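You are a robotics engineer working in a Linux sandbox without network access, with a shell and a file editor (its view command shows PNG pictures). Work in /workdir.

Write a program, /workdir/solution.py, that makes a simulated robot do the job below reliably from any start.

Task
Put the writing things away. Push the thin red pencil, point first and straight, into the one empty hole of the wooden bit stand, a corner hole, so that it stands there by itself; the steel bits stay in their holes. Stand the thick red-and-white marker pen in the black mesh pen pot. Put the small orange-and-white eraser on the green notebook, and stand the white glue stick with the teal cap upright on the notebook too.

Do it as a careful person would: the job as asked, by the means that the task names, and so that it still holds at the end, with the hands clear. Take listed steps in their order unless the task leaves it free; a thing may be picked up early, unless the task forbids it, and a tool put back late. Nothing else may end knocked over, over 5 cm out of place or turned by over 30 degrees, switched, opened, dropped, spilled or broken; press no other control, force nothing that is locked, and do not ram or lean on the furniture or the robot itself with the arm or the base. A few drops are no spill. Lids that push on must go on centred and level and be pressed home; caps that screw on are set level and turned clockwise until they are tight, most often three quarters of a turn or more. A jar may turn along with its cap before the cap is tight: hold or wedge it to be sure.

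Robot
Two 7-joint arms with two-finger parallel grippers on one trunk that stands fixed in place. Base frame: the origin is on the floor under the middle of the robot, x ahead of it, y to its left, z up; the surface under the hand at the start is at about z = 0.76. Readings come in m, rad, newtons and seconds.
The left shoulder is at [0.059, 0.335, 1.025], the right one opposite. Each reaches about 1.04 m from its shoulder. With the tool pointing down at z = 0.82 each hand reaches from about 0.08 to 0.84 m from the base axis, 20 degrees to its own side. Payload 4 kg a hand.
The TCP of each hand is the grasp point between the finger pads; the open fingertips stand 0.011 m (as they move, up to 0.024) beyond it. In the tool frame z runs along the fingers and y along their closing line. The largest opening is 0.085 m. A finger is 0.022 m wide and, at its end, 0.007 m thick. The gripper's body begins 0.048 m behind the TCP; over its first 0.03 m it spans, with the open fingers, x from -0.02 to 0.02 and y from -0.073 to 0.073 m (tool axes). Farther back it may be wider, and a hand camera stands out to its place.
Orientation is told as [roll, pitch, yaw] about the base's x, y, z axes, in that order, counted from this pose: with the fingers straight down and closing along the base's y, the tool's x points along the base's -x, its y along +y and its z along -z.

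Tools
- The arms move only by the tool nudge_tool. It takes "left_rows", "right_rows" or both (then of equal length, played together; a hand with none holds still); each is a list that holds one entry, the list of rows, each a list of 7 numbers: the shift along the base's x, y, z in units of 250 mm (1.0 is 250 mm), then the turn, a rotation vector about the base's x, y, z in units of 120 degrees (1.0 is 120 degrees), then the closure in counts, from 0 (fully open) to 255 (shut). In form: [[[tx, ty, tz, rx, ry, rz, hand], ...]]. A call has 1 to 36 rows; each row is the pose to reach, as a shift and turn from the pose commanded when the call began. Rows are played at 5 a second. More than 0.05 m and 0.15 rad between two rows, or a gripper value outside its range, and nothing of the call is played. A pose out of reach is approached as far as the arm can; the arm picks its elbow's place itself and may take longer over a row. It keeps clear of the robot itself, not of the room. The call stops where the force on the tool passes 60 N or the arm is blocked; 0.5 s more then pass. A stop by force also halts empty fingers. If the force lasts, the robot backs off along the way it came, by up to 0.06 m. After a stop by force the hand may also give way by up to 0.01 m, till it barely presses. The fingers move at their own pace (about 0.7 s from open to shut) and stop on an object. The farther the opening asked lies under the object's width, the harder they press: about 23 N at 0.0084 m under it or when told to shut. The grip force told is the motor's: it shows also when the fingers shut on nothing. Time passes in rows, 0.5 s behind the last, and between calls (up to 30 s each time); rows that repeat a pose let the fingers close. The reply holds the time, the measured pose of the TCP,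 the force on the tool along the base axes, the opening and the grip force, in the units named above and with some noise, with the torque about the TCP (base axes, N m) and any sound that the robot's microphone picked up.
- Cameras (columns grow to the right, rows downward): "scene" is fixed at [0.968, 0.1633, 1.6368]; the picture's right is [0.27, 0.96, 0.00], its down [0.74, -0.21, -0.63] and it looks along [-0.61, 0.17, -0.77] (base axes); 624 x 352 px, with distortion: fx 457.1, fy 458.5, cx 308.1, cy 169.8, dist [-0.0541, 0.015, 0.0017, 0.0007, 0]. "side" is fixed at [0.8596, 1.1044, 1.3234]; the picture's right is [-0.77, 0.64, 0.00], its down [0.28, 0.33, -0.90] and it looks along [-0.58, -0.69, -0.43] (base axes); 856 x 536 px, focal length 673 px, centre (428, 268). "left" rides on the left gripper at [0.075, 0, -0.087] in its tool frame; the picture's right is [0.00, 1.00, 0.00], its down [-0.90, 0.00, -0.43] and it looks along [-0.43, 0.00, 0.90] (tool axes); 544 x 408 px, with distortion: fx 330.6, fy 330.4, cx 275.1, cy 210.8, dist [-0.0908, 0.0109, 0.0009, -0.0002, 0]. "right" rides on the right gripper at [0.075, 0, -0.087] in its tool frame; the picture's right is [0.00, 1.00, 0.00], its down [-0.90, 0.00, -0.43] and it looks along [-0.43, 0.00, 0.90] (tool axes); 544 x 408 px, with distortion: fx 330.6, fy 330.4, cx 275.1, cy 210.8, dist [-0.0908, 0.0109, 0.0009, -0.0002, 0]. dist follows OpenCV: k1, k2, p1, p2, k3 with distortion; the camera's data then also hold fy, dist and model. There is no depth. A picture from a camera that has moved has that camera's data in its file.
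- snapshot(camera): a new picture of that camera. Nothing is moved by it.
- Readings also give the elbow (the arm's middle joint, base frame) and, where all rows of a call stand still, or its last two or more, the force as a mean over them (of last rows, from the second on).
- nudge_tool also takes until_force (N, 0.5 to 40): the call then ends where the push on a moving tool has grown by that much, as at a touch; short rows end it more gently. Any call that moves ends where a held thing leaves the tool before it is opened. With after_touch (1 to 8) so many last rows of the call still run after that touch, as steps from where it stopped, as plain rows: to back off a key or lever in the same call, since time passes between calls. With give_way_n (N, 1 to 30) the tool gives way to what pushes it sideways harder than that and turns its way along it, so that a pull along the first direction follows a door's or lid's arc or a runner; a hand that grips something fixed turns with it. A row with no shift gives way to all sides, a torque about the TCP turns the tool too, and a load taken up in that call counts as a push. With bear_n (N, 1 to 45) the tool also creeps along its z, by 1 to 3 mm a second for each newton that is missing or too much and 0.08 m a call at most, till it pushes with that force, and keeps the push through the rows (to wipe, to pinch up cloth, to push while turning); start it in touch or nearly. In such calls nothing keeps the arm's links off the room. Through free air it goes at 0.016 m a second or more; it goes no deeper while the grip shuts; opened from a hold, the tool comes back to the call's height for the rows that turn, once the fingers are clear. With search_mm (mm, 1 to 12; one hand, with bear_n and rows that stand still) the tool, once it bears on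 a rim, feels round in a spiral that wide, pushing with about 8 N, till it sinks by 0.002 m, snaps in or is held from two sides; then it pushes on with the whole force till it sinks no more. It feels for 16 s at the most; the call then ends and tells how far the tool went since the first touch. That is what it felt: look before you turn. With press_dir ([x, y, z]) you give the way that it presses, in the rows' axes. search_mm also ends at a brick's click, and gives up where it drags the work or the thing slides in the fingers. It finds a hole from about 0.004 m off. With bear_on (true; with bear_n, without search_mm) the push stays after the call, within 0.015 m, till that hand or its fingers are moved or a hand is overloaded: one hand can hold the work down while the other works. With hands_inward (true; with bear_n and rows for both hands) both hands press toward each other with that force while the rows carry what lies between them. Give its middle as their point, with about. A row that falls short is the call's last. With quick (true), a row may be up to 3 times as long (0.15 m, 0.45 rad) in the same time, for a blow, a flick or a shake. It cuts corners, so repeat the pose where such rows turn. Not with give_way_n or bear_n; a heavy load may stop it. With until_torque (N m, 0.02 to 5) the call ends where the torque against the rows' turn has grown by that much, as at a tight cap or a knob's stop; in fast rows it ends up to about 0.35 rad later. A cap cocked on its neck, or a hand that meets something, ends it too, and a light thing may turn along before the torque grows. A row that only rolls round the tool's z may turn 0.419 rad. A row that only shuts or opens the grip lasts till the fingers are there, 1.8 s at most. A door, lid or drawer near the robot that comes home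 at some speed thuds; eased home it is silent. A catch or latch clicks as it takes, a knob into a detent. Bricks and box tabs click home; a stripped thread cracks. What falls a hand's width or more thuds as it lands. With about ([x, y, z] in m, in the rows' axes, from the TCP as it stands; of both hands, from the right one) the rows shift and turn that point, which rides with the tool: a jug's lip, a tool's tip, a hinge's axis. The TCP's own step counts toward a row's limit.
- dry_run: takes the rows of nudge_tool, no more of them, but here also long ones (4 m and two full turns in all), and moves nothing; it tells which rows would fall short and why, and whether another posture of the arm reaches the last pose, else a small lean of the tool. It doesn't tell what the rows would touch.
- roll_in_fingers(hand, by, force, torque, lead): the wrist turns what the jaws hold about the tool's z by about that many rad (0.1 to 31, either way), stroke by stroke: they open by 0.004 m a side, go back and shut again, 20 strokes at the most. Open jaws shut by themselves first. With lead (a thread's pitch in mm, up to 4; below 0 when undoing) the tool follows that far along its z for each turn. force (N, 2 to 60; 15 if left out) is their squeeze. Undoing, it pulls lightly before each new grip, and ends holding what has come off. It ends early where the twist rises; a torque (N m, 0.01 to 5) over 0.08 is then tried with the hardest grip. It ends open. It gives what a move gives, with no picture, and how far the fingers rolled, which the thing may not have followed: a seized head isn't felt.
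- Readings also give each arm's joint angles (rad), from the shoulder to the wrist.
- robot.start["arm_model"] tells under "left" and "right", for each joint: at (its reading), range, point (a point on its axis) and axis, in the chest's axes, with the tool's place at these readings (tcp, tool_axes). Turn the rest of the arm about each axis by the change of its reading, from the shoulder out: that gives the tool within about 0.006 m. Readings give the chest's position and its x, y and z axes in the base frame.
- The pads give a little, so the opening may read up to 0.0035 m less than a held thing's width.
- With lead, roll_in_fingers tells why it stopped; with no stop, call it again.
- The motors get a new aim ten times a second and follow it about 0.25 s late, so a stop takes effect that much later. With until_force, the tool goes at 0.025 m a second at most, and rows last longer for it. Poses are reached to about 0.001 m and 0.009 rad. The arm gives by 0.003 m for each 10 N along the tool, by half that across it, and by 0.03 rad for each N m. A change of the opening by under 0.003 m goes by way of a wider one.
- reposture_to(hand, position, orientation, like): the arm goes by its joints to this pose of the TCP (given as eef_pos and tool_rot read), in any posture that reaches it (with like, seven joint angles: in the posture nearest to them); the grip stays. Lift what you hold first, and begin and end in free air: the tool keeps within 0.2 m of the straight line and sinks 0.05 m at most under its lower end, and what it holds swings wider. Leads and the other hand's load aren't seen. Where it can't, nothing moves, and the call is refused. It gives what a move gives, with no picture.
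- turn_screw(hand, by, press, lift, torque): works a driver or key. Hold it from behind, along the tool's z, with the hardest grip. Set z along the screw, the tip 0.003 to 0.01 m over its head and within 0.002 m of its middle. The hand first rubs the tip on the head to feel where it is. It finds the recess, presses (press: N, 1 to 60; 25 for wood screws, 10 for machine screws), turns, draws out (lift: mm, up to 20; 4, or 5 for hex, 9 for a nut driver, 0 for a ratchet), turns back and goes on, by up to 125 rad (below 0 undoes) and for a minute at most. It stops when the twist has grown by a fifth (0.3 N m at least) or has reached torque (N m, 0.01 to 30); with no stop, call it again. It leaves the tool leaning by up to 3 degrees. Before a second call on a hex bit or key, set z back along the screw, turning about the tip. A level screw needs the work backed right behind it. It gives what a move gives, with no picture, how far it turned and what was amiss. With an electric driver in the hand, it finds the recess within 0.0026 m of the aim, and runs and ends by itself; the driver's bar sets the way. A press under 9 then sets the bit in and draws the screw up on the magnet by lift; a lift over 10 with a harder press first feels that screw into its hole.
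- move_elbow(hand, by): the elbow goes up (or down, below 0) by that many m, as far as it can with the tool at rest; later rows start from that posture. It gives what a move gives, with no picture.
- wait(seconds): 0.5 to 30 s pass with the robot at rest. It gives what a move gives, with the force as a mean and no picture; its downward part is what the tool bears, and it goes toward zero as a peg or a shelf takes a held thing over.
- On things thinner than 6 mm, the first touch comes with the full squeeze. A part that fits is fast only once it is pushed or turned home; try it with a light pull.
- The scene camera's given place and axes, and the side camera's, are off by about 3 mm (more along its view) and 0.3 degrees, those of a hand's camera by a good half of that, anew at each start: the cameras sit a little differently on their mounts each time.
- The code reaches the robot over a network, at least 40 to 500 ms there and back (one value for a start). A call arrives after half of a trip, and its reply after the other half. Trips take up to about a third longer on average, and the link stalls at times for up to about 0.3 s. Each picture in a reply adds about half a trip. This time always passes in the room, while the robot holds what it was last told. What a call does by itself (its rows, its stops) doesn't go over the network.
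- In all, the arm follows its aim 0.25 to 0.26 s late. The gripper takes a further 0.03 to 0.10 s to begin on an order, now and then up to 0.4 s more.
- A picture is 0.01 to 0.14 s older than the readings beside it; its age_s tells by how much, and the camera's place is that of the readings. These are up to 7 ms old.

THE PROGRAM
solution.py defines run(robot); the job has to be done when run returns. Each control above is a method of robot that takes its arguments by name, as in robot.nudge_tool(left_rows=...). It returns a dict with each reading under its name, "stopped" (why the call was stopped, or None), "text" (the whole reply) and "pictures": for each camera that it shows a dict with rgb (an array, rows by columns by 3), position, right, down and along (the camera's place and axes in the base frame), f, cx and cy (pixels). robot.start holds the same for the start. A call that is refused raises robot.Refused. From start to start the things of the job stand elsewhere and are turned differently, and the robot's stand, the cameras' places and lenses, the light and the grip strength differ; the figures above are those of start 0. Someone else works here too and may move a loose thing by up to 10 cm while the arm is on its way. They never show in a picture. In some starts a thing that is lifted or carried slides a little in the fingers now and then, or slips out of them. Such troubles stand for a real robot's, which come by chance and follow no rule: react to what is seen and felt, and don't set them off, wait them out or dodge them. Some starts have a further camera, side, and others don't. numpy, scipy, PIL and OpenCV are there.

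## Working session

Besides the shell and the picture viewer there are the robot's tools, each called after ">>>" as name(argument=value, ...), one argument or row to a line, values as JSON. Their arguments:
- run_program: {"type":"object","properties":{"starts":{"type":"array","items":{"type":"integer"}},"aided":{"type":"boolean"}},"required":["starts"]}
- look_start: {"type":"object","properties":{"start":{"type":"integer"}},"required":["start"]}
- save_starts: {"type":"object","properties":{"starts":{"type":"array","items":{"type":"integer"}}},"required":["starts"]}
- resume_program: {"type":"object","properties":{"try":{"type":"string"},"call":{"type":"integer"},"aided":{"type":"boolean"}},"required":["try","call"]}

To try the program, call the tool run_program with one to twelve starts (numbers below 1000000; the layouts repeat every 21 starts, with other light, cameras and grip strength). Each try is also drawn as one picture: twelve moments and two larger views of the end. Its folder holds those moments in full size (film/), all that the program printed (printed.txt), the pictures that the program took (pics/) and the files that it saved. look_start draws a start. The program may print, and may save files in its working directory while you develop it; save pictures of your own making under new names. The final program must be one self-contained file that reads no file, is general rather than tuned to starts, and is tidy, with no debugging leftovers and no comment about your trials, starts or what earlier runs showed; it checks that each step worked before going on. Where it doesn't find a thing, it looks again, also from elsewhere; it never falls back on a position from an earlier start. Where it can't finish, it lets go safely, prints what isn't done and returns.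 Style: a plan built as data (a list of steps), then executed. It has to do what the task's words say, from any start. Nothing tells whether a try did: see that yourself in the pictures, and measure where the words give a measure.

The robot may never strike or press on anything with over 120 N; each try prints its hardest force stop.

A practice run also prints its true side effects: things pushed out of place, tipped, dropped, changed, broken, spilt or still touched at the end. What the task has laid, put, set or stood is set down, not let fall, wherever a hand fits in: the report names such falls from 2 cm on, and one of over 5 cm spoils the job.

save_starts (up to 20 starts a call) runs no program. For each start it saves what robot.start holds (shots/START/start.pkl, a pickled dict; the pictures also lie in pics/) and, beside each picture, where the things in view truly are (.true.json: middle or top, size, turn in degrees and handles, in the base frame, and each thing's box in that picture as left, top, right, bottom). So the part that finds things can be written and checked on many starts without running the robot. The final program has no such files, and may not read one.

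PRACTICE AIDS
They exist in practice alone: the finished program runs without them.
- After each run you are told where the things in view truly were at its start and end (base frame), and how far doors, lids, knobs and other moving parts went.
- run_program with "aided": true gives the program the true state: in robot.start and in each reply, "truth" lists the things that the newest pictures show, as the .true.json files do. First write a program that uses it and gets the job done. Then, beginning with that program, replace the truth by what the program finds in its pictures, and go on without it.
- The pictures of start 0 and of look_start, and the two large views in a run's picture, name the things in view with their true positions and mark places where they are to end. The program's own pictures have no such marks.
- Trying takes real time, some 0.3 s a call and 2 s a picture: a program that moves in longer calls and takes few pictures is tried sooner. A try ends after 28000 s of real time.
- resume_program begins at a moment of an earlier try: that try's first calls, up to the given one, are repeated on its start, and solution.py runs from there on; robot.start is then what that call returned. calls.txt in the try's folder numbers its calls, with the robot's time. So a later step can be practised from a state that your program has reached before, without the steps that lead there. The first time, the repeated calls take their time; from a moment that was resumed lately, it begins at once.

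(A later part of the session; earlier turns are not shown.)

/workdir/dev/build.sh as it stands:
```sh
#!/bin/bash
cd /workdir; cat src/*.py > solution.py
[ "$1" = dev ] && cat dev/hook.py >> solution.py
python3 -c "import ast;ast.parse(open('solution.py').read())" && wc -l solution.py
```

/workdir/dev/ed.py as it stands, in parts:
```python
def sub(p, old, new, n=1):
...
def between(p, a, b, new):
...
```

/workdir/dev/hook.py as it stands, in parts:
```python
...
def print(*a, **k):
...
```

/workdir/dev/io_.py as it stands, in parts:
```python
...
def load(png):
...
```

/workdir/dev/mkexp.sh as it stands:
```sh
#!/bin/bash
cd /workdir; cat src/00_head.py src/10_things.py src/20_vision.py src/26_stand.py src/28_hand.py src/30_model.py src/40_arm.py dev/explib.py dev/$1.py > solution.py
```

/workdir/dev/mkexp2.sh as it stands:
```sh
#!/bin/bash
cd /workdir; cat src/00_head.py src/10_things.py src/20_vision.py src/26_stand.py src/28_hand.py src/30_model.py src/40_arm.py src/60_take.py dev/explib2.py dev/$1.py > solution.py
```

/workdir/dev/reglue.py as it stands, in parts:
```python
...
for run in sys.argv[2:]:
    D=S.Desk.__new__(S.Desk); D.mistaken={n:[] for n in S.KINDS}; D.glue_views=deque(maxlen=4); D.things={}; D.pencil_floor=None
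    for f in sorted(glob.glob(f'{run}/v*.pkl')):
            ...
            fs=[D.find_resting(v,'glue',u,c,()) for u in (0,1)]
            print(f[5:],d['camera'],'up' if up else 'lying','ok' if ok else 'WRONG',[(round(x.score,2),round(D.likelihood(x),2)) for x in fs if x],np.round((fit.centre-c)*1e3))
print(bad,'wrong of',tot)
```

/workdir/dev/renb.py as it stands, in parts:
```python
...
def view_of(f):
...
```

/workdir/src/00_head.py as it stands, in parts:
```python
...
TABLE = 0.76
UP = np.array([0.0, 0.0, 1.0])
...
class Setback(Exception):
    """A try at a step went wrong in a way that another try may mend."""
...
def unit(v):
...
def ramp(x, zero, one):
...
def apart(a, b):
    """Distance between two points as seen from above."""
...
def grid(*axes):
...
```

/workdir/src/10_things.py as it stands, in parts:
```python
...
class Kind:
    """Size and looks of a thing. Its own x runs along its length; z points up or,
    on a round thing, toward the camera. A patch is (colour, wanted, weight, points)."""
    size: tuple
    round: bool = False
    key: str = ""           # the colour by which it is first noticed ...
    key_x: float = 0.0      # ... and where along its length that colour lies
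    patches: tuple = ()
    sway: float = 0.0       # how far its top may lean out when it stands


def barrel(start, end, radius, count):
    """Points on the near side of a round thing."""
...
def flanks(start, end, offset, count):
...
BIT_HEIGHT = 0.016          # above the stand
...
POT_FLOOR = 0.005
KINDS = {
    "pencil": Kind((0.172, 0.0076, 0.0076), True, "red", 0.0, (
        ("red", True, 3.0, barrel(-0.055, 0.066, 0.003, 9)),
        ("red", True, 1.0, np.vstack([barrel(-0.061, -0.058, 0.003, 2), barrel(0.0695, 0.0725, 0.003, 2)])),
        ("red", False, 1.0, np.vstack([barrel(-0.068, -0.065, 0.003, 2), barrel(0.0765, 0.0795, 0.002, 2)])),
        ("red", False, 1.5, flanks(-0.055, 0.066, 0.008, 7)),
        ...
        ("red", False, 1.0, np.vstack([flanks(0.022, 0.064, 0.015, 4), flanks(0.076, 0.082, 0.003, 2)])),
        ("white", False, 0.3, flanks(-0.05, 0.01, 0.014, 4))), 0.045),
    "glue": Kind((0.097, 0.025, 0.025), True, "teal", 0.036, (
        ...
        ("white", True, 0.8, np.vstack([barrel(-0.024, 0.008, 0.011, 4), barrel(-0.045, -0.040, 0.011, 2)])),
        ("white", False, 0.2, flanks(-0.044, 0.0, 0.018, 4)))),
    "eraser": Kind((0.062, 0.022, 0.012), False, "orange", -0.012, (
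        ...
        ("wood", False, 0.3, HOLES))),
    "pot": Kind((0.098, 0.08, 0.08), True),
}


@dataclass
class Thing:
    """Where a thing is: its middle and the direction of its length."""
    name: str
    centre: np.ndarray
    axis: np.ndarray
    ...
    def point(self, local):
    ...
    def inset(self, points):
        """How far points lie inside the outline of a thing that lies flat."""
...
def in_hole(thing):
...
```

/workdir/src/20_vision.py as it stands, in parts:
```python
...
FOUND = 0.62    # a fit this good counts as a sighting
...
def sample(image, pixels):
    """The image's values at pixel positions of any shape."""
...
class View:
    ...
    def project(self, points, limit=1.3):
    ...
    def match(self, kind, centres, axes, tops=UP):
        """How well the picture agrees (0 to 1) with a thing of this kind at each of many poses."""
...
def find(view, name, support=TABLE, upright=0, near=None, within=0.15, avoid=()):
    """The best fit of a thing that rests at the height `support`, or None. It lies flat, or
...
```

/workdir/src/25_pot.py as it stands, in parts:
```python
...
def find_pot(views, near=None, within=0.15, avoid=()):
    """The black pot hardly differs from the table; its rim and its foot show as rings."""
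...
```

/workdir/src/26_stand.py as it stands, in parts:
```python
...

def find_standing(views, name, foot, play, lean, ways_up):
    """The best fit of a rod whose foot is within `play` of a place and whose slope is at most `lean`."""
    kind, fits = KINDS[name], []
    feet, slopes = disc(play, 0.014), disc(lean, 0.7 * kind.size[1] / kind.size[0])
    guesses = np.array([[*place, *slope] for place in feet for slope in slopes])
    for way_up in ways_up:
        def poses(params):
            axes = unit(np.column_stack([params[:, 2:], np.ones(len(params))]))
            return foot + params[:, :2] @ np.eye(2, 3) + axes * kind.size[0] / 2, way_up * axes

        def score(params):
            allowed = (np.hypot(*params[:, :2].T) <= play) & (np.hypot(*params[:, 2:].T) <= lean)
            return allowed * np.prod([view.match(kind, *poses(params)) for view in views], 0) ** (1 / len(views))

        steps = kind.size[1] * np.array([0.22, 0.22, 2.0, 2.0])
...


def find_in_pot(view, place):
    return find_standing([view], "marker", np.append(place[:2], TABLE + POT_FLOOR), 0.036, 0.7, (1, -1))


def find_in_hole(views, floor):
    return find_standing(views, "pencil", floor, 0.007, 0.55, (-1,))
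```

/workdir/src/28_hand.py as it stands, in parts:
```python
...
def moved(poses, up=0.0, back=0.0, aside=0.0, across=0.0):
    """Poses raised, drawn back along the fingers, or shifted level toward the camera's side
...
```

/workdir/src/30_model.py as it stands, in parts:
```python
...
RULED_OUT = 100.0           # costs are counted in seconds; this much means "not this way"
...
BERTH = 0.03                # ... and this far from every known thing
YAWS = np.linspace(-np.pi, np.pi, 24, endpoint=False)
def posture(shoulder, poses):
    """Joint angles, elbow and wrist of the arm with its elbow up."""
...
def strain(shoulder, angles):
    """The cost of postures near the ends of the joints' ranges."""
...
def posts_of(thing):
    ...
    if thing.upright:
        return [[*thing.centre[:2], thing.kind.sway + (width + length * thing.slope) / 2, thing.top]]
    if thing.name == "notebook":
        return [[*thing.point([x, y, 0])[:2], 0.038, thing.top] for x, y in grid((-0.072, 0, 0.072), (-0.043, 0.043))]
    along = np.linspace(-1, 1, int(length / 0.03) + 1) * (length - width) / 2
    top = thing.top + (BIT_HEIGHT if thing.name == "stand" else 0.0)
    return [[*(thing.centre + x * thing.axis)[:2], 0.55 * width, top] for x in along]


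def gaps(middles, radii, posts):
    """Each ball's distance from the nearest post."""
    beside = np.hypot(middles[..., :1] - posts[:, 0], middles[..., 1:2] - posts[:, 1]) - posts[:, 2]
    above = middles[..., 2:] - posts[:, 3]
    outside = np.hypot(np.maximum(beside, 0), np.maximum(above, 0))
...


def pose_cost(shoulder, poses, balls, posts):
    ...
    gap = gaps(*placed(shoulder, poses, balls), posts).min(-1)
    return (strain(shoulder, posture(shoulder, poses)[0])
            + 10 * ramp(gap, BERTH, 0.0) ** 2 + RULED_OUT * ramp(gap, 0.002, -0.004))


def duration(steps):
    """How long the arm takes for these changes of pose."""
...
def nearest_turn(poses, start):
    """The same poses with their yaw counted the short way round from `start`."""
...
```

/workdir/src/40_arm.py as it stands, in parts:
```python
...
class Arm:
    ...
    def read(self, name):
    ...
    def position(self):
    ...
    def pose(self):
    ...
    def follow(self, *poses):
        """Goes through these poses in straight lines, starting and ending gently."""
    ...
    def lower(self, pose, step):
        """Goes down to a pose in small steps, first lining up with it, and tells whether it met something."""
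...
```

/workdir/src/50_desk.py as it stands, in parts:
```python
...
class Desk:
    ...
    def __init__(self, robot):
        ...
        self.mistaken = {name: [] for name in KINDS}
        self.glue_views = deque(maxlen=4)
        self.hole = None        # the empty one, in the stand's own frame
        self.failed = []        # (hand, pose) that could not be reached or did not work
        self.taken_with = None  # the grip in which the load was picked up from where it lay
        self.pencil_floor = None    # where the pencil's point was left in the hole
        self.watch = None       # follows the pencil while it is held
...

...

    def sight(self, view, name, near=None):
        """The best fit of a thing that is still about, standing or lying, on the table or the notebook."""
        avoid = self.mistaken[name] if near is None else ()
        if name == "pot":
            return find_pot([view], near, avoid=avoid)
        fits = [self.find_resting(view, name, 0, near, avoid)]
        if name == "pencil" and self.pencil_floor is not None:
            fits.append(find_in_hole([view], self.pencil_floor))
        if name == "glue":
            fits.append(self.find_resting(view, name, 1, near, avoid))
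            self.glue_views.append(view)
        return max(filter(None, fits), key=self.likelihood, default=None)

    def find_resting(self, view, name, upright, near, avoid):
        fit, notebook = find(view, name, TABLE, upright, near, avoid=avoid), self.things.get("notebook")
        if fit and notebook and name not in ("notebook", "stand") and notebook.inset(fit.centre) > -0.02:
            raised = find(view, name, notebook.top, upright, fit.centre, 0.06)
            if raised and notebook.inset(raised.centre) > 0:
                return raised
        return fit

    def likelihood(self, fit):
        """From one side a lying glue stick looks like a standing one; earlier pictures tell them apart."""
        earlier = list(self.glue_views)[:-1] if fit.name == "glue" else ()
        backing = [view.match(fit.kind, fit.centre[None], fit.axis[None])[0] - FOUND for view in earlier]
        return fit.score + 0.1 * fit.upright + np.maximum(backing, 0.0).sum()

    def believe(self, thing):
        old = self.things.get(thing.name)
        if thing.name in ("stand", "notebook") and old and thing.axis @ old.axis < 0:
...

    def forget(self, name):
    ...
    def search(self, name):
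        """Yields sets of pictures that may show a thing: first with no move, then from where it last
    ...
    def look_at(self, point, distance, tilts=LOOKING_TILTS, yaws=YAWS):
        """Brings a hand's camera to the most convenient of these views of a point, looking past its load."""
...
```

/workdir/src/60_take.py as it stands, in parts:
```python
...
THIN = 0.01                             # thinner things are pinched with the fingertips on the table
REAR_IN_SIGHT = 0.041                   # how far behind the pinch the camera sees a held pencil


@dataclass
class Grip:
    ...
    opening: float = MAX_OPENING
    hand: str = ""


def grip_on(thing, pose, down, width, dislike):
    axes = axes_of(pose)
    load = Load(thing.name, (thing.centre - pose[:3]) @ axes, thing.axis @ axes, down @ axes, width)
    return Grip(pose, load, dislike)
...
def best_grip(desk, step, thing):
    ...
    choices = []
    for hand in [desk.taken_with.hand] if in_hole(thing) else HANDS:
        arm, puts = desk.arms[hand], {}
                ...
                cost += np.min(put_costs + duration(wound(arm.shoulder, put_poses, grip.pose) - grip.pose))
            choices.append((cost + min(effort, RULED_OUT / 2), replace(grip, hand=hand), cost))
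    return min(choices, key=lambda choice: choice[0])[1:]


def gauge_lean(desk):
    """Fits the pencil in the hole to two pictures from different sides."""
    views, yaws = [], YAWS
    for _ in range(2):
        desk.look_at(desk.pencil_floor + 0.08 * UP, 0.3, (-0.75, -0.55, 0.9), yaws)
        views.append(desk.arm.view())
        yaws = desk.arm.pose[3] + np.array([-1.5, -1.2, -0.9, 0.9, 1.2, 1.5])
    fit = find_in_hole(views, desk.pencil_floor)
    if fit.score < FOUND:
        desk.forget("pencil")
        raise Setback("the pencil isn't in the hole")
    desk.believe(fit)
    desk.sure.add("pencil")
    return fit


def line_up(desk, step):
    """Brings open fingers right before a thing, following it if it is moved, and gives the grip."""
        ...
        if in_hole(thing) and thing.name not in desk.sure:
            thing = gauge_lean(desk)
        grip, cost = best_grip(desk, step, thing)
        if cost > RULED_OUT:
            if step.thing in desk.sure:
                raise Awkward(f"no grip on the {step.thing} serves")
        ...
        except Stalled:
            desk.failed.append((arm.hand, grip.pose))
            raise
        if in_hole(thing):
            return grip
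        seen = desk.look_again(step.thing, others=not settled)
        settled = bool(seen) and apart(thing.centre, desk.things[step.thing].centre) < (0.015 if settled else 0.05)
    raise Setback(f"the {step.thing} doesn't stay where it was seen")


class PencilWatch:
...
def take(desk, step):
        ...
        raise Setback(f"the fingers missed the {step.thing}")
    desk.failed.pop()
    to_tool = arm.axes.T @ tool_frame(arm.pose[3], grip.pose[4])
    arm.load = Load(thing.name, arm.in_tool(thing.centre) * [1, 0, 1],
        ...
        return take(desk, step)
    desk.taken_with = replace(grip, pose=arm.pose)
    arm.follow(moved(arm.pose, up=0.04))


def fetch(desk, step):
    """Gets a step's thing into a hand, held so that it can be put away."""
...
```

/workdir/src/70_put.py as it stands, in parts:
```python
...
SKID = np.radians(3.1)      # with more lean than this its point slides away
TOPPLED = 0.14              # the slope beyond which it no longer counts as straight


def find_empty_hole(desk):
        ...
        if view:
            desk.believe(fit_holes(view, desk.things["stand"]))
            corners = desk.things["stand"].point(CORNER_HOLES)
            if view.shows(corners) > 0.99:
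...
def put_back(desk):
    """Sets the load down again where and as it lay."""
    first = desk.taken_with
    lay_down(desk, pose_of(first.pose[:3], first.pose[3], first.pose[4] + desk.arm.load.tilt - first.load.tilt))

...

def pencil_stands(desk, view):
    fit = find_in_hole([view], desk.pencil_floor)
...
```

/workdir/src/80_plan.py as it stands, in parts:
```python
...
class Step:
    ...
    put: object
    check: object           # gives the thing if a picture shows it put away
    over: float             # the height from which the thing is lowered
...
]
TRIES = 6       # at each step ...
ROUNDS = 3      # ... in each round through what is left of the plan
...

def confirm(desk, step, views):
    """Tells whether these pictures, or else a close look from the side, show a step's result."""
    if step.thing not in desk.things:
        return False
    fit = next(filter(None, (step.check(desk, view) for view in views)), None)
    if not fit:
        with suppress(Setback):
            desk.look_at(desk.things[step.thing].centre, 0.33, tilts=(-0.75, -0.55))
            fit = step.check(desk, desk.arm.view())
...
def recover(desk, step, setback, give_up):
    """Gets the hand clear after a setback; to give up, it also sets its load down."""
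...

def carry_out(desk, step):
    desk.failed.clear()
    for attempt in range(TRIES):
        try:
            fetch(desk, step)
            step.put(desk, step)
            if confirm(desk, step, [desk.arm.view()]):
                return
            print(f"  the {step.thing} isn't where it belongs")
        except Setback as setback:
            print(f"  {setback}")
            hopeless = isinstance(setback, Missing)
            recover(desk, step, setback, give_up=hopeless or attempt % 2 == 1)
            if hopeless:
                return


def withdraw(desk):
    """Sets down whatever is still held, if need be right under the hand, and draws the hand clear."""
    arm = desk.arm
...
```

View /workdir/view/out.png

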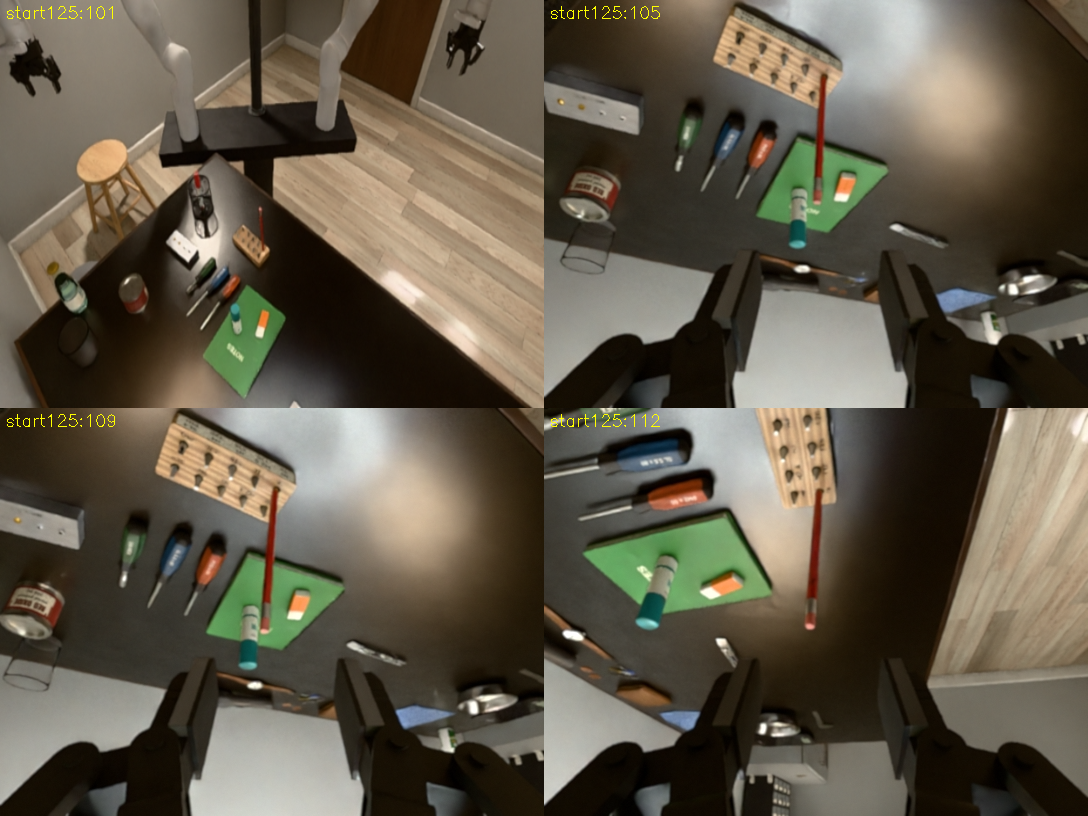

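```bash
cd /workdir && dev/build.sh && cat > dev/gauge.py <<'E'
# two-view gauges of the logged runs: score and per-patch agreement
import sys,glob,re,numpy as np
sys.path.insert(0,'/workdir/dev'); from renb import *
def pairs(pat):
    for d in sorted(glob.glob(pat)):
        L=open(d+'/log.txt').read().splitlines(); snaps=[]; tip=None
        for i,l in enumerate(L):
            m=re.match(r'#(\d+) snap',l)
            if m: snaps.append(int(m[1]))
            m=re.search(r'WATCH.*tip \[([^\]]*)\]',l)
            if m: tip=np.array(m[1].split(),float)
            if 'find_in_hole' in l and len(snaps)>1 and snaps[-1]-snaps[-2]==3 and sum('find_in_hole' in x for x in L[i-8:i])==0:
                yield d,snaps[-2:],tip
if __name__=='__main__':
  rows=[]
  for d,ns,tip in pairs(sys.argv[1]):
    vs=[view_of(f'{d}/v{n:03d}.pkl') for n in ns]; t=vs[1][1]['truth']['pencil']; vs=[v[0] for v in vs]
    f=S.find_in_hole(vs,tip); k=f.kind if not hasattr(S,'PENCIL_IN_HOLE') else S.PENCIL_IN_HOLE; ag=[]
    for c,w,_,pts in k.patches:
        a=[]
        for v in vs:
            top=v.eye-f.centre; top=S.unit(top-f.axis*(top@f.axis)); fr=np.array([f.axis,np.cross(top,f.axis),top])
            x=S.sample(v.colour[c],v.project(f.centre+pts@fr)).mean(); a.append(x if w else 1-x)
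        ag.append(np.mean(a))
    rows.append([f.score,*ag])
    if f.score<float(sys.argv[2]) or f.slope>0.08 or t['centre'][2]<0.855: print(d[5:],f'{f.score:.2f} slope {f.slope:.3f} z {t["centre"][2]}',np.round(ag,2),np.round((f.centre-t['centre'])*1e3))
  print(len(rows),'mean',np.round(np.mean(rows,0),2),'min',np.round(np.min(rows,0),2))
E
python3 dev/gauge.py 'runs/0[34][0789]_*' 0.74 2>&1 | tail -30
```

```text
1767 solution.py
Traceback (most recent call last):
  File "/workdir/dev/gauge.py", line 16, in <module>
    for d,ns,tip in pairs(sys.argv[1]):
                    ~~~~~^^^^^^^^^^^^^
  File "/workdir/dev/gauge.py", line 6, in pairs
    L=open(d+'/log.txt').read().splitlines(); snaps=[]; tip=None
      ~~~~^^^^^^^^^^^^^^
FileNotFoundError: [Errno 2] No such file or directory: 'runs/030_start27/log.txt'
```

```bash
cd /workdir && sed -i "s/for d in sorted(glob.glob(pat)):/for d in sorted(x for p in pat.split() for x in glob.glob(p)):/" dev/gauge.py && python3 dev/gauge.py 'runs/03[789]_* runs/040_*' 0.76 2>&1 | tail -30
```

```text
037_start58 0.76 slope 0.020 z 0.856 [0.71 0.43 1.   1.   0.35 0.95 0.72] [ 1. -2. -2.]
037_start60 0.75 slope 0.021 z 0.856 [0.75 0.46 0.98 1.   0.12 0.92 0.87] [ 2. -1. -4.]
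038_start121 0.53 slope 0.280 z 0.852 [0.45 0.3  0.96 1.   0.12 0.   0.7 ] [-1. -3. 11.]
038_start123 0.74 slope 0.019 z 0.856 [0.77 0.43 1.   1.   0.12 0.69 0.89] [-0.  1.  1.]
038_start124 0.74 slope 0.020 z 0.856 [0.69 0.39 1.   1.   0.2  0.96 0.9 ] [-0.  1.  0.]
038_start125 0.75 slope 0.039 z 0.856 [0.7  0.42 0.98 1.   0.28 0.83 0.92] [ 2.  1. -1.]
039_start125 0.70 slope 0.035 z 0.856 [0.63 0.4  0.98 1.   0.17 0.77 0.99] [ 1.  0. -1.]
039_start139 0.73 slope 0.036 z 0.856 [0.68 0.39 1.   1.   0.24 0.74 0.98] [ 1. -2. -2.]
039_start141 0.75 slope 0.025 z 0.856 [0.75 0.38 0.95 1.   0.24 0.8  0.92] [ 1. -1. -2.]
040_start125 0.72 slope 0.031 z 0.856 [0.67 0.34 0.99 1.   0.25 0.81 0.98] [ 1.  1. -1.]
040_start125 0.72 slope 0.039 z 0.856 [0.68 0.41 0.95 1.   0.18 0.81 0.9 ] [ 1.  1. -2.]
040_start35 0.76 slope 0.013 z 0.856 [0.77 0.48 0.92 1.   0.12 0.79 0.98] [-2.  3. -2.]
040_start4 0.75 slope 0.047 z 0.856 [0.79 0.47 1.   1.   0.03 0.7  0.96] [ 1. -2.  1.]
43 mean [0.79 0.8  0.51 0.99 1.   0.24 0.89 0.84] min [0.53 0.45 0.3  0.91 1.   0.03 0.   0.67]
```

```bash
cd /workdir && cat > dev/t1.py <<'E'
import sys; sys.path.insert(0,'/workdir/dev'); from gauge import *
ims=[]
for pat in ('runs/040_start125','runs/038_start121','runs/039_start139'):
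    d,ns,tip=next(pairs(pat)); vs=[view_of(f'{d}/v{n:03d}.pkl')[0] for n in ns]; f=S.find_in_hole(vs,tip); print(d,f.score,f.axis)
    for v in vs:
        top=v.eye-f.centre; top=S.unit(top-f.axis*(top@f.axis)); side=np.cross(top,f.axis)
        xs=np.arange(-0.1,0.1,0.0004); ys=np.arange(-0.014,0.014,0.0004)
        P=v.project(f.centre+xs[:,None,None]*f.axis+ys[None,:,None]*side+0.003*top)
        rgb=np.stack([S.sample(v.rgb[...,c].astype(np.float32),P) for c in (2,1,0)],-1); red=S.sample(v.colour['red'],P)
        rgb[:,35]=rgb[:,35]*0.7+76
        ims+= [rgb,np.repeat(red[...,None]*255,3,-1)]
cv2.imwrite('view/out.png',np.hstack(ims).astype(np.uint8))
E
python3 dev/t1.py; grep -B12 -A3 ">>>" runs/038_start121/log.txt | grep -E "find_in|TRUTH|WATCH" | cut -c1-120
```

```text
runs/040_start125 0.7206244468688965 [-0.00379816  0.03091523 -0.99951479]
runs/038_start121 0.5327402353286743 [ 0.17866452  0.215653   -0.95998582]
runs/039_start139 0.7280760407447815 [-0.02331531  0.02711288 -0.99936044]
    WATCH lean [0.70 -1.87] tip [0.6624 0.0124 0.7809] centre [0.6634 0.0096 0.8668] true ([0.646, -0.007, 0.852], 51.0,
    find_in_hole 0.65 lean [-0.219 -0.245] err [1 1 -3] cpu 0.0
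```

View /workdir/view/out.png

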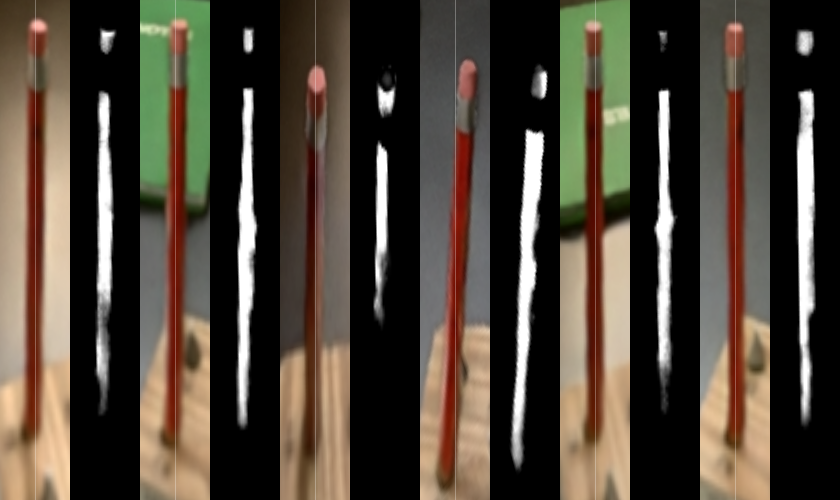

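```bash
cd /workdir && python3 - <<'E'
import sys; sys.path.insert(0,'dev')
from ed import *
# --- things
sub('src/10_things.py','''    sway: float = 0.0       # how far its top may lean out when it stands
''','''    sway: float = 0.0       # how far its top may lean out when it stands
    stances: tuple = ((0, 0.0),)    # its x level (0), up (1) or down (-1), and how much that is expected
''')
sub('src/10_things.py','''flanks(-0.05, 0.01, 0.014, 4))), 0.045),''','''flanks(-0.05, 0.01, 0.014, 4))), 0.045, ((0, 0.0), (1, -0.1), (-1, -0.1))),''')
sub('src/10_things.py','''flanks(-0.044, 0.0, 0.018, 4)))),''','''flanks(-0.044, 0.0, 0.018, 4))), 0.0, ((0, 0.0), (1, 0.1))),''')
sub('src/10_things.py','''    "pot": Kind((0.098, 0.08, 0.08), True),
}
''','''    "pot": Kind((0.098, 0.08, 0.08), True),
}
PENCIL_IN_HOLE = replace(KINDS["pencil"], patches=(
    ("red", True, 3.0, barrel(-0.058, 0.045, 0.0016, 9)),
    ("red", True, 0.7, barrel(-0.059, -0.054, 0.0016, 2)),
    ("red", False, 1.0, barrel(-0.069, -0.065, 0.002, 2)),
    ("red", False, 1.5, flanks(-0.055, 0.066, 0.007, 7)),
    ("pink", True, 0.5, barrel(-0.083, -0.079, 0.0016, 2))))
''')
sub('src/26_stand.py','''def find_standing(views, name, foot, play, lean, ways_up):
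    """The best fit of a rod whose foot is within `play` of a place and whose slope is at most `lean`."""
    kind, fits = KINDS[name], []
''','''def find_standing(views, name, kind, foot, play, lean, ways_up):
    """The best fit of a rod whose foot is within `play` of a place and whose slope is at most `lean`."""
    fits = []
''')
sub('src/26_stand.py','''    return find_standing([view], "marker", np.append(place[:2], TABLE + POT_FLOOR), 0.036, 0.7, (1, -1))''',
'''    floor = np.append(place[:2], TABLE + POT_FLOOR)
    return find_standing([view], "marker", KINDS["marker"], floor, 0.036, 0.7, (1, -1))''')
sub('src/26_stand.py','''find_standing(views, "pencil", floor, 0.007, 0.55, (-1,))''','''find_standing(views, "pencil", PENCIL_IN_HOLE, floor, 0.007, 0.55, (-1,))''')
# --- obstacle model
between('src/30_model.py','''    if thing.name == "notebook":
        return [[*thing.point''','def gaps(','''    if thing.name == "notebook":
        middles = [[*thing.point([x, y, 0])[:2], 0.038, thing.top] for x, y in grid((-0.072, 0, 0.072), (-0.043, 0.043))]
    else:
        along = np.linspace(-1, 1, int(length / 0.03) + 1) * (length - width) / 2
        top = thing.top + (BIT_HEIGHT if thing.name == "stand" else 0.0)
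        middles = [[*(thing.centre + x * thing.axis)[:2], 0.55 * width, top] for x in along]
    corners = grid((-1, 1), (-1, 1), (0,)) * (np.array(thing.kind.size) / 2 - 0.007) if width > 0.05 else ()
    return middles + [[*thing.point(corner)[:2], 0.009, thing.top] for corner in corners]


''')
sub('src/30_model.py','''        middles = [[*thing.point([x, y, 0])[:2], 0.038, thing.top] for x, y in grid((-0.072, 0, 0.072), (-0.043, 0.043))]
''','''        middles = [[*point[:2], 0.038, thing.top] for point in thing.point(grid((-0.072, 0, 0.072), (-0.043, 0.043), (0,)))]
'''.replace('''        middles = [[*point[:2], 0.038, thing.top] for point in thing.point(grid((-0.072, 0, 0.072), (-0.043, 0.043), (0,)))]
''','''        points = thing.point(grid((-0.072, 0, 0.072), (-0.043, 0.043), (0,)))
        middles = [[*point[:2], 0.038, thing.top] for point in points]
'''))
sub('src/30_model.py','''    return (strain(shoulder, posture(shoulder, poses)[0])
            + 10 * ramp(gap, BERTH, 0.0) ** 2 + RULED_OUT * ramp(gap, 0.002, -0.004))''',
'''    closeness = 10 * ramp(gap, BERTH, 0.0) ** 2 + 10 * ramp(gap, 0.008, 0.002) + RULED_OUT * ramp(gap, 0.002, -0.004)
    return strain(shoulder, posture(shoulder, poses)[0]) + closeness''')
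# --- desk
between('src/50_desk.py','    def sight(self, view, name, near=None):','    def believe(self, thing):','''    def sight(self, view, name, near=None):
        """The best fit of a thing that is still about, standing or lying. From one side the two may
        look alike; earlier pictures tell them apart."""
        avoid = self.mistaken[name] if near is None else ()
        if name == "pot":
            return find_pot([view], near, avoid=avoid)
        fits = [(self.find_resting(view, name, upright, near, avoid), bias) for upright, bias in KINDS[name].stances]
        if name == "pencil" and self.pencil_floor is not None:
            fits.append((find_in_hole([view], self.pencil_floor), 0.0))
        fits = [(fit, fit.score + bias + self.backing(fit)) for fit, bias in fits if fit]
        self.earlier_views[name].append(view)
        return max(fits, key=lambda rated: rated[1])[0] if fits else None

    def find_resting(self, view, name, upright, near, avoid):
        """The best fit of a thing on the table or on the notebook."""
        fit, notebook, pot = find(view, name, TABLE, upright, near, avoid=avoid), *map(self.things.get, ("notebook", "pot"))
        if fit and upright and pot and apart(fit.centre, pot.centre) < pot.kind.size[1] / 2:
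            return None
        if fit and notebook and name not in ("notebook", "stand") and notebook.inset(fit.centre) > -0.02:
            raised = find(view, name, notebook.top, upright, fit.centre, 0.06)
            if raised and notebook.inset(raised.centre) > 0:
                return raised
        return fit

    def backing(self, fit):
        return sum(max(view.match(fit.kind, fit.centre[None], fit.axis[None])[0] - FOUND, 0.0)
                   for view in self.earlier_views[fit.name])

''')
sub('src/50_desk.py','''        fit, notebook, pot = find(view, name, TABLE, upright, near, avoid=avoid), *map(self.things.get, ("notebook", "pot"))
''','''        fit = find(view, name, TABLE, upright, near, avoid=avoid)
        notebook, pot = self.things.get("notebook"), self.things.get("pot")
''')
sub('src/50_desk.py','''        self.glue_views = deque(maxlen=4)
''','''        self.earlier_views = {name: deque(maxlen=3) for name in KINDS}
''')
sub('src/50_desk.py','''        self.taken_with = None  # the grip in which the load was picked up from where it lay
''','''        self.bad_grips = []     # those that have not caught their thing
        self.taken_with = {}    # the grip in which each thing was last picked up from where it lay
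''')
open('/workdir/src/50_desk.py','a').write('''
    def look_round(self, point):
        """Yields a growing list of close pictures of a point, taken from two sides."""
        views, yaws = [], YAWS
        for _ in range(2):
            self.look_at(point, 0.3, (-0.75, -0.55, 0.9), yaws)
            views.append(self.arm.view())
            yield views
            yaws = self.arm.pose[3] + np.array([-1.5, -1.2, -0.9, 0.9, 1.2, 1.5])
''')
# --- take
sub('src/60_take.py','''    hand: str = ""

''','''    hand: str = ""

    def is_like(self, other):
        return self.opening == other.opening and duration(nearest_turn(self.pose, other.pose) - other.pose) < 0.07

''')
sub('src/60_take.py','''[desk.taken_with.hand] if''','''[desk.taken_with[thing.name].hand] if''')
sub('src/60_take.py','''            choices.append((cost + min(effort, RULED_OUT / 2), replace(grip, hand=hand), cost))
''','''            effort += 15 * sum(grip.is_like(bad) for bad in desk.bad_grips)
            choices.append((cost + min(effort, RULED_OUT / 2), replace(grip, hand=hand), cost))
''')
between('src/60_take.py','def gauge_lean(desk):','def line_up(','''def gauge_lean(desk):
    """Fits the pencil in the hole to two pictures from different sides. If it is straight, it is put away."""
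    *_, views = desk.look_round(desk.pencil_floor + 0.08 * UP)
    fit = find_in_hole(views, desk.pencil_floor)
    if fit.score < FOUND:
        desk.forget("pencil")
        raise Setback("the pencil isn't in the hole")
    desk.believe(fit)
    desk.sure.add("pencil")
    if fit.slope < TOPPLED:
        desk.put_away.add("pencil")
    return fit


''')
sub('src/60_take.py','''            thing = gauge_lean(desk)
''','''            thing = gauge_lean(desk)
        if step.thing in desk.put_away:
            raise Setback(f"the {step.thing} is where it belongs after all")
''')
sub('src/60_take.py','''REAR_IN_SIGHT = 0.041                   # how far behind the pinch the camera sees a held pencil
''','''REAR_IN_SIGHT = 0.041                   # how far behind the pinch the camera sees a held pencil
TOPPLED = 0.14                          # the slope beyond which the pencil no longer counts as straight
''')
sub('src/70_put.py','''TOPPLED = 0.14              # the slope beyond which it no longer counts as straight
''','')
sub('src/60_take.py','''    desk.failed.append((arm.hand, grip.pose))
    if in_hole(thing):
        arm.follow(grip.pose)
    elif grip.load.width < THIN:
        arm.lower(moved(grip.pose, up=-0.006), step=0.003)
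    else:
        arm.lower(moved(grip.pose, up=0.001), step=0.005)
    if arm.position[2] > grip.pose[2] + 0.004:
''','''    desk.bad_grips.append(grip)
    if in_hole(thing):
        arm.follow(grip.pose)
    elif grip.load.width < THIN:
        arm.lower(moved(grip.pose, up=-0.006), step=0.003)
    else:
        arm.lower(moved(grip.pose, up=0.001), step=0.005)
    if arm.position[2] > grip.pose[2] + (0.002 if grip.load.width < THIN and not in_hole(thing) else 0.004):
''')
sub('src/60_take.py','''    desk.failed.pop()
''','''    desk.bad_grips.pop()
''')
sub('src/60_take.py','''    desk.taken_with = replace(grip, pose=arm.pose)''','''    desk.taken_with[thing.name] = replace(grip, pose=arm.pose)''')
sub('src/70_put.py','''    first = desk.taken_with
''','''    first = desk.taken_with[desk.arm.load.name]
''')
between('src/70_put.py','def pencil_stands(desk, view):',None,'''def pencil_stands(desk, views):
    fit = find_in_hole(views, desk.pencil_floor)
    return fit if fit.score > 0.7 and fit.slope < TOPPLED else None


def marker_stands(desk, views):
    place = desk.last_seen["pot"]
    fit = find_in_pot(views[-1], place)
    return replace(fit, centre=np.append(place[:2], fit.centre[2]), axis=UP) if fit.score > 0.5 else None


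def on_notebook(name, upright):
    def check(desk, views):
        fit, notebook = desk.sight(views[-1], name, desk.things[name].centre), desk.things.get("notebook")
        good = fit and notebook and fit.score > 0.7 and fit.upright == upright and notebook.inset(fit.centre) > 0.02
        return fit if good else None
    return check
''')
# --- plan
sub('src/80_plan.py','''# gives the thing if a picture shows it put away''','''# gives the thing if pictures show it put away''')
sub('src/80_plan.py','TRIES = 6  ','TRIES = 10 ')
between('src/80_plan.py','def confirm(desk, step, views):','    if fit:\n        desk.believe','''def confirm(desk, step, views):
    """Tells whether one of these pictures, or else a close look, shows a step's result."""
    if step.thing not in desk.things:
        return False
    fit, looks = None, itertools.chain(([view] for view in views), desk.look_round(desk.things[step.thing].centre))
    with suppress(Setback):
        fit = next(filter(None, (step.check(desk, look) for look in looks)), None)
''')
between('src/80_plan.py','def carry_out(desk, step):','def withdraw(desk):','''def carry_out(desk, step):
    desk.failed.clear()
    desk.bad_grips.clear()
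    for attempt in range(TRIES):
        hopeless = False
        try:
            fetch(desk, step)
            step.put(desk, step)
            if step.thing not in desk.put_away and not confirm(desk, step, [desk.arm.view()]):
                print(f"  the {step.thing} isn't where it belongs")
        except Setback as setback:
            print(f"  {setback}")
            hopeless = isinstance(setback, Missing)
            recover(desk, step, setback, give_up=hopeless or attempt % 2 == 1)
        if hopeless or step.thing in desk.put_away:
            return


''')
sub('dev/reglue.py',"D.glue_views=deque(maxlen=4)","D.earlier_views={n:deque(maxlen=3) for n in S.KINDS}")
sub('dev/reglue.py',"round(D.likelihood(x),2)","round(float(D.backing(x)),2)")
E
dev/build.sh; awk 'length>120 {print FILENAME": "FNR": "length}' src/*.py; python3 dev/gauge.py 'runs/03[789]_* runs/040_*' 0.82 2>&1 | tail -30
```

```text
1794 solution.py
038_start121 0.69 slope 0.390 z 0.852 [0.67 0.27 0.92 1.   0.46] [-3. -1.  8.]
43 mean [0.98 0.97 0.97 1.   1.   0.91] min [0.69 0.67 0.27 0.92 1.   0.46]
```

```bash
cd /workdir && ls && wc -l src/*.py solution.py && cat dev/build.sh && cat dev/hook.py && ls runs | tail -20
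```

```text
dev
log.txt
pics
runs
shots
solution.py
src
start0
view
    66 src/00_head.py
   147 src/10_things.py
   165 src/20_vision.py
    38 src/25_pot.py
   118 src/26_stand.py
   106 src/28_hand.py
   136 src/30_model.py
   175 src/40_arm.py
   225 src/50_desk.py
   242 src/60_take.py
   252 src/70_put.py
   124 src/80_plan.py
  1794 solution.py
  3588 total
#!/bin/bash
cd /workdir; cat src/*.py > solution.py
[ "$1" = dev ] && cat dev/hook.py >> solution.py
python3 -c "import ast;ast.parse(open('solution.py').read())" && wc -l solution.py


# ======== DEV HOOK ========
import time as _time, traceback as _tb, pickle as _pk
_LIMIT = 520
class _Abort(Exception): pass
_LOG = open("log.txt", "w")
_T = {}
_N = {'pencil':'pencil','marker pen':'marker','glue stick':'glue','eraser':'eraser','notebook':'notebook','bit stand':'stand','pen pot':'pot'}
def _log(*a):
    print(*a, file=_LOG); _LOG.flush()
def _f(v, k=3): return '[' + ' '.join(f'{x:.{k}f}' for x in np.ravel(v)) + ']'
class _Proxy:
    def __init__(s, r):
        s._r = r; s.start = r.start; s.Refused = r.Refused; s.n = 0; s.t = 0; s.last = {}; s.desk = None; s.truth(r.start, True)
    def truth(s, reply, quiet=False):
        for t in reply.get('truth', []):
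            if 'hole' in t['name']: _T['hole'] = t
            n = _N.get(t['name'])
            if n:
                o = _T.get(n); _T[n] = t
                if o and (np.linalg.norm(np.array(o['centre']) - t['centre']) > 0.0025):
                    _log(f"      TRUTH {n} {_f(o['centre'])} -> {_f(t['centre'])} yaw {o['yaw']}->{t['yaw']} tilt {t.get('tilt')} z {t.get('foot_top_z')}")
    def __getattr__(s, name):
        def call(**kw):
            s.n += 1
            try: r = getattr(s._r, name)(**kw)
            except s.Refused as e:
                _log(f'#{s.n} {name} REFUSED {e}'); s.n -= 1; raise
            if name == 'snapshot':
                _log(f"#{s.n} snap {kw['camera']}"); s.truth(r)
                p = dict(r['pictures'][kw['camera']]); p['rgb'] = cv2.imencode('.png', np.asarray(p['rgb'], np.uint8))[1]
                _pk.dump(dict(picture=p, camera=kw['camera'], truth=dict(_T), reading=s.last.get(kw['camera']), load=s.desk and s.desk.arm and s.desk.arm.load and vars(s.desk.arm.load)), open(f'v{s.n:03d}.pkl', 'wb'))
            elif name == 'dry_run':
                if 'fall short' in r['text']: _log(f"#{s.n} dry {r['text'][:330]!r}")
            else:
                h = kw.get('hand') or ('left' if 'left_rows' in kw else 'right'); rows = kw.get(h + '_rows', [[]])[0]
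                s.last[h] = {k: v for k, v in r.items() if k.startswith(h)}
                if r['time_s'] > _LIMIT: raise _Abort()
                R = Rotation.from_euler('xyz', r[h + '_tool_rot']).as_matrix() @ TOOL_AT_REST
                _log(f"#{s.n} t{r['time_s']} {name[:5]} {h[0]} n{len(rows)}{' uf' if 'until_force' in kw else ''} p{_f(r[h+'_eef_pos'],4)} y{np.degrees(np.arctan2(R[0,1],-R[1,1])):.0f} t{np.degrees(np.arctan2(R[2,0],-R[2,2])):.0f} w{r[h+'_width']} f{_f(r[h+'_force'],1)} q{_f(r[h+'_joint angles'][2:],1)}"
                     + (f" STOP {r['stopped'][:110]}" if r['stopped'] else '') + ''.join(f' {k}={r[k]}' for k in r if 'sound' in k or 'hear' in k))
            return r
        return call
def _err(t):
    n = t.name
    if n not in _T: return ''
    d = t.centre - _T[n]['centre']; y = np.degrees(t.yaw) - _T[n]['yaw'] + (90 if n == 'notebook' else 0)
    y = (y + 90) % 180 - 90 if n in ('notebook', 'stand') else (y + 180) % 360 - 180
    return f"err {_f(d*1e3,0)}" + ('' if t.upright else f' {y:.1f}')
_believe = Desk.believe
def _b(s, t):
    _log(f"    see {t.name} {t.score:.2f} {_f(t.centre[:2])}{' up' if t.upright else ''} {_err(t)}"); _believe(s, t)
Desk.believe = _b
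def _wrap(name, show):
    f = globals()[name]
    def g(*a, **k):
        t0 = _time.process_time(); r = f(*a, **k); _log(f'    {name} {show(r, *a)} cpu {_time.process_time()-t0:.1f}'); return r
    globals()[name] = g
_wrap('best_grip', lambda r, *a: f'{r[0].hand} {_f(r[0].pose,2)} w{r[0].load.width} cost {r[1]:.1f}')
_wrap('best_route', lambda r, *a: f'to {_f(a[1],2)} cost {r[1]:.1f}')
_wrap('emptiness', lambda r, v, h: f"{_f(r,2)} true {np.argmin([apart(p,_T['hole']['top']) for p in h]) if 'hole' in _T else ''}")
_wrap('centre_hole', lambda r, v, h: f"{r[1]:.2f} shift {_f((r[0]-h)[:2]*1e3,1)} err {_f((r[0]-_T['hole']['top'])[:2]*1e3,1) if 'hole' in _T else ''}")
#, lambda r, v, t, ax: f"{_f(r,4)} shift {_f((r-t)*1e3,1)} true {_T.get('pencil',{}).get('centre')} {_T.get('pencil',{}).get('tilt')} {_T.get('pencil',{}).get('foot_top_z')}")
_wrap('find_in_hole', lambda r, *a: f'{r.score:.2f} lean {_f(-r.axis[:2],3)} {_err(r)}')
_wrap('find_in_pot', lambda r, *a: f'{r.score:.2f} {_f(r.axis,2)} {_err(r)}')
_wrap('lay_anew', lambda r, *a: 'LAID ANEW')
_look = Desk.look_again
def _la(s, name, *a, **k):
    old = s.things[name].centre; sight = s.sight; got = []
    def spy(view, n, near=None):
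        f = sight(view, n, near)
        if n == name: got.append((f, view))
        return f
    s.sight = spy
    try: r = _look(s, name, *a, **k)
    finally: del s.sight
    if not r:
        f, v = got[0]; _log(f'    LOST {name}', f and f'{f.score:.2f} shows {v.shows(outline_of(f)):.2f} {_err(f)}')
    return r
Desk.look_again = _la
_init = Desk.__init__
def _i(s, robot):
    robot.desk = s; s.arm = None; _init(s, robot)
Desk.__init__ = _i
_wrap('paint_ends', lambda r, *a: f'{_f(np.array(r)*1e3,2)}')
_upd = PencilWatch.update
def _u(s, view):
    _upd(s, view); a = s.arm; d = -(a.axes @ a.load.down); t = _T.get('pencil'); h = _T.get('hole')
    _log(f"    WATCH lean {_f(np.degrees(d[:2]),2)} tip {_f(a.in_room(a.load.foot),4)} centre {_f(a.in_room(a.load.centre),4)} true {t and (t['centre'], t['yaw'], t.get('foot_top_z'))} hole {h and h['top']}")
PencilWatch.update = _u
_print = print
def print(*a, **k):
    _print(*a, **k)
    if 'file' not in k: _log('>>>', *a)
_run = run
def run(robot):
    try: _run(_Proxy(robot))
    except _Abort: print('ABORT')
    except Exception:
        _log(_tb.format_exc()); raise
039_start130
039_start131
039_start133
039_start135
039_start136
039_start138
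039_start139
039_start140
039_start141
039_start145
039_start146
040_start119
040_start120
040_start125
040_start130
040_start35
040_start4
040_start53
040_start54
040_start7
```

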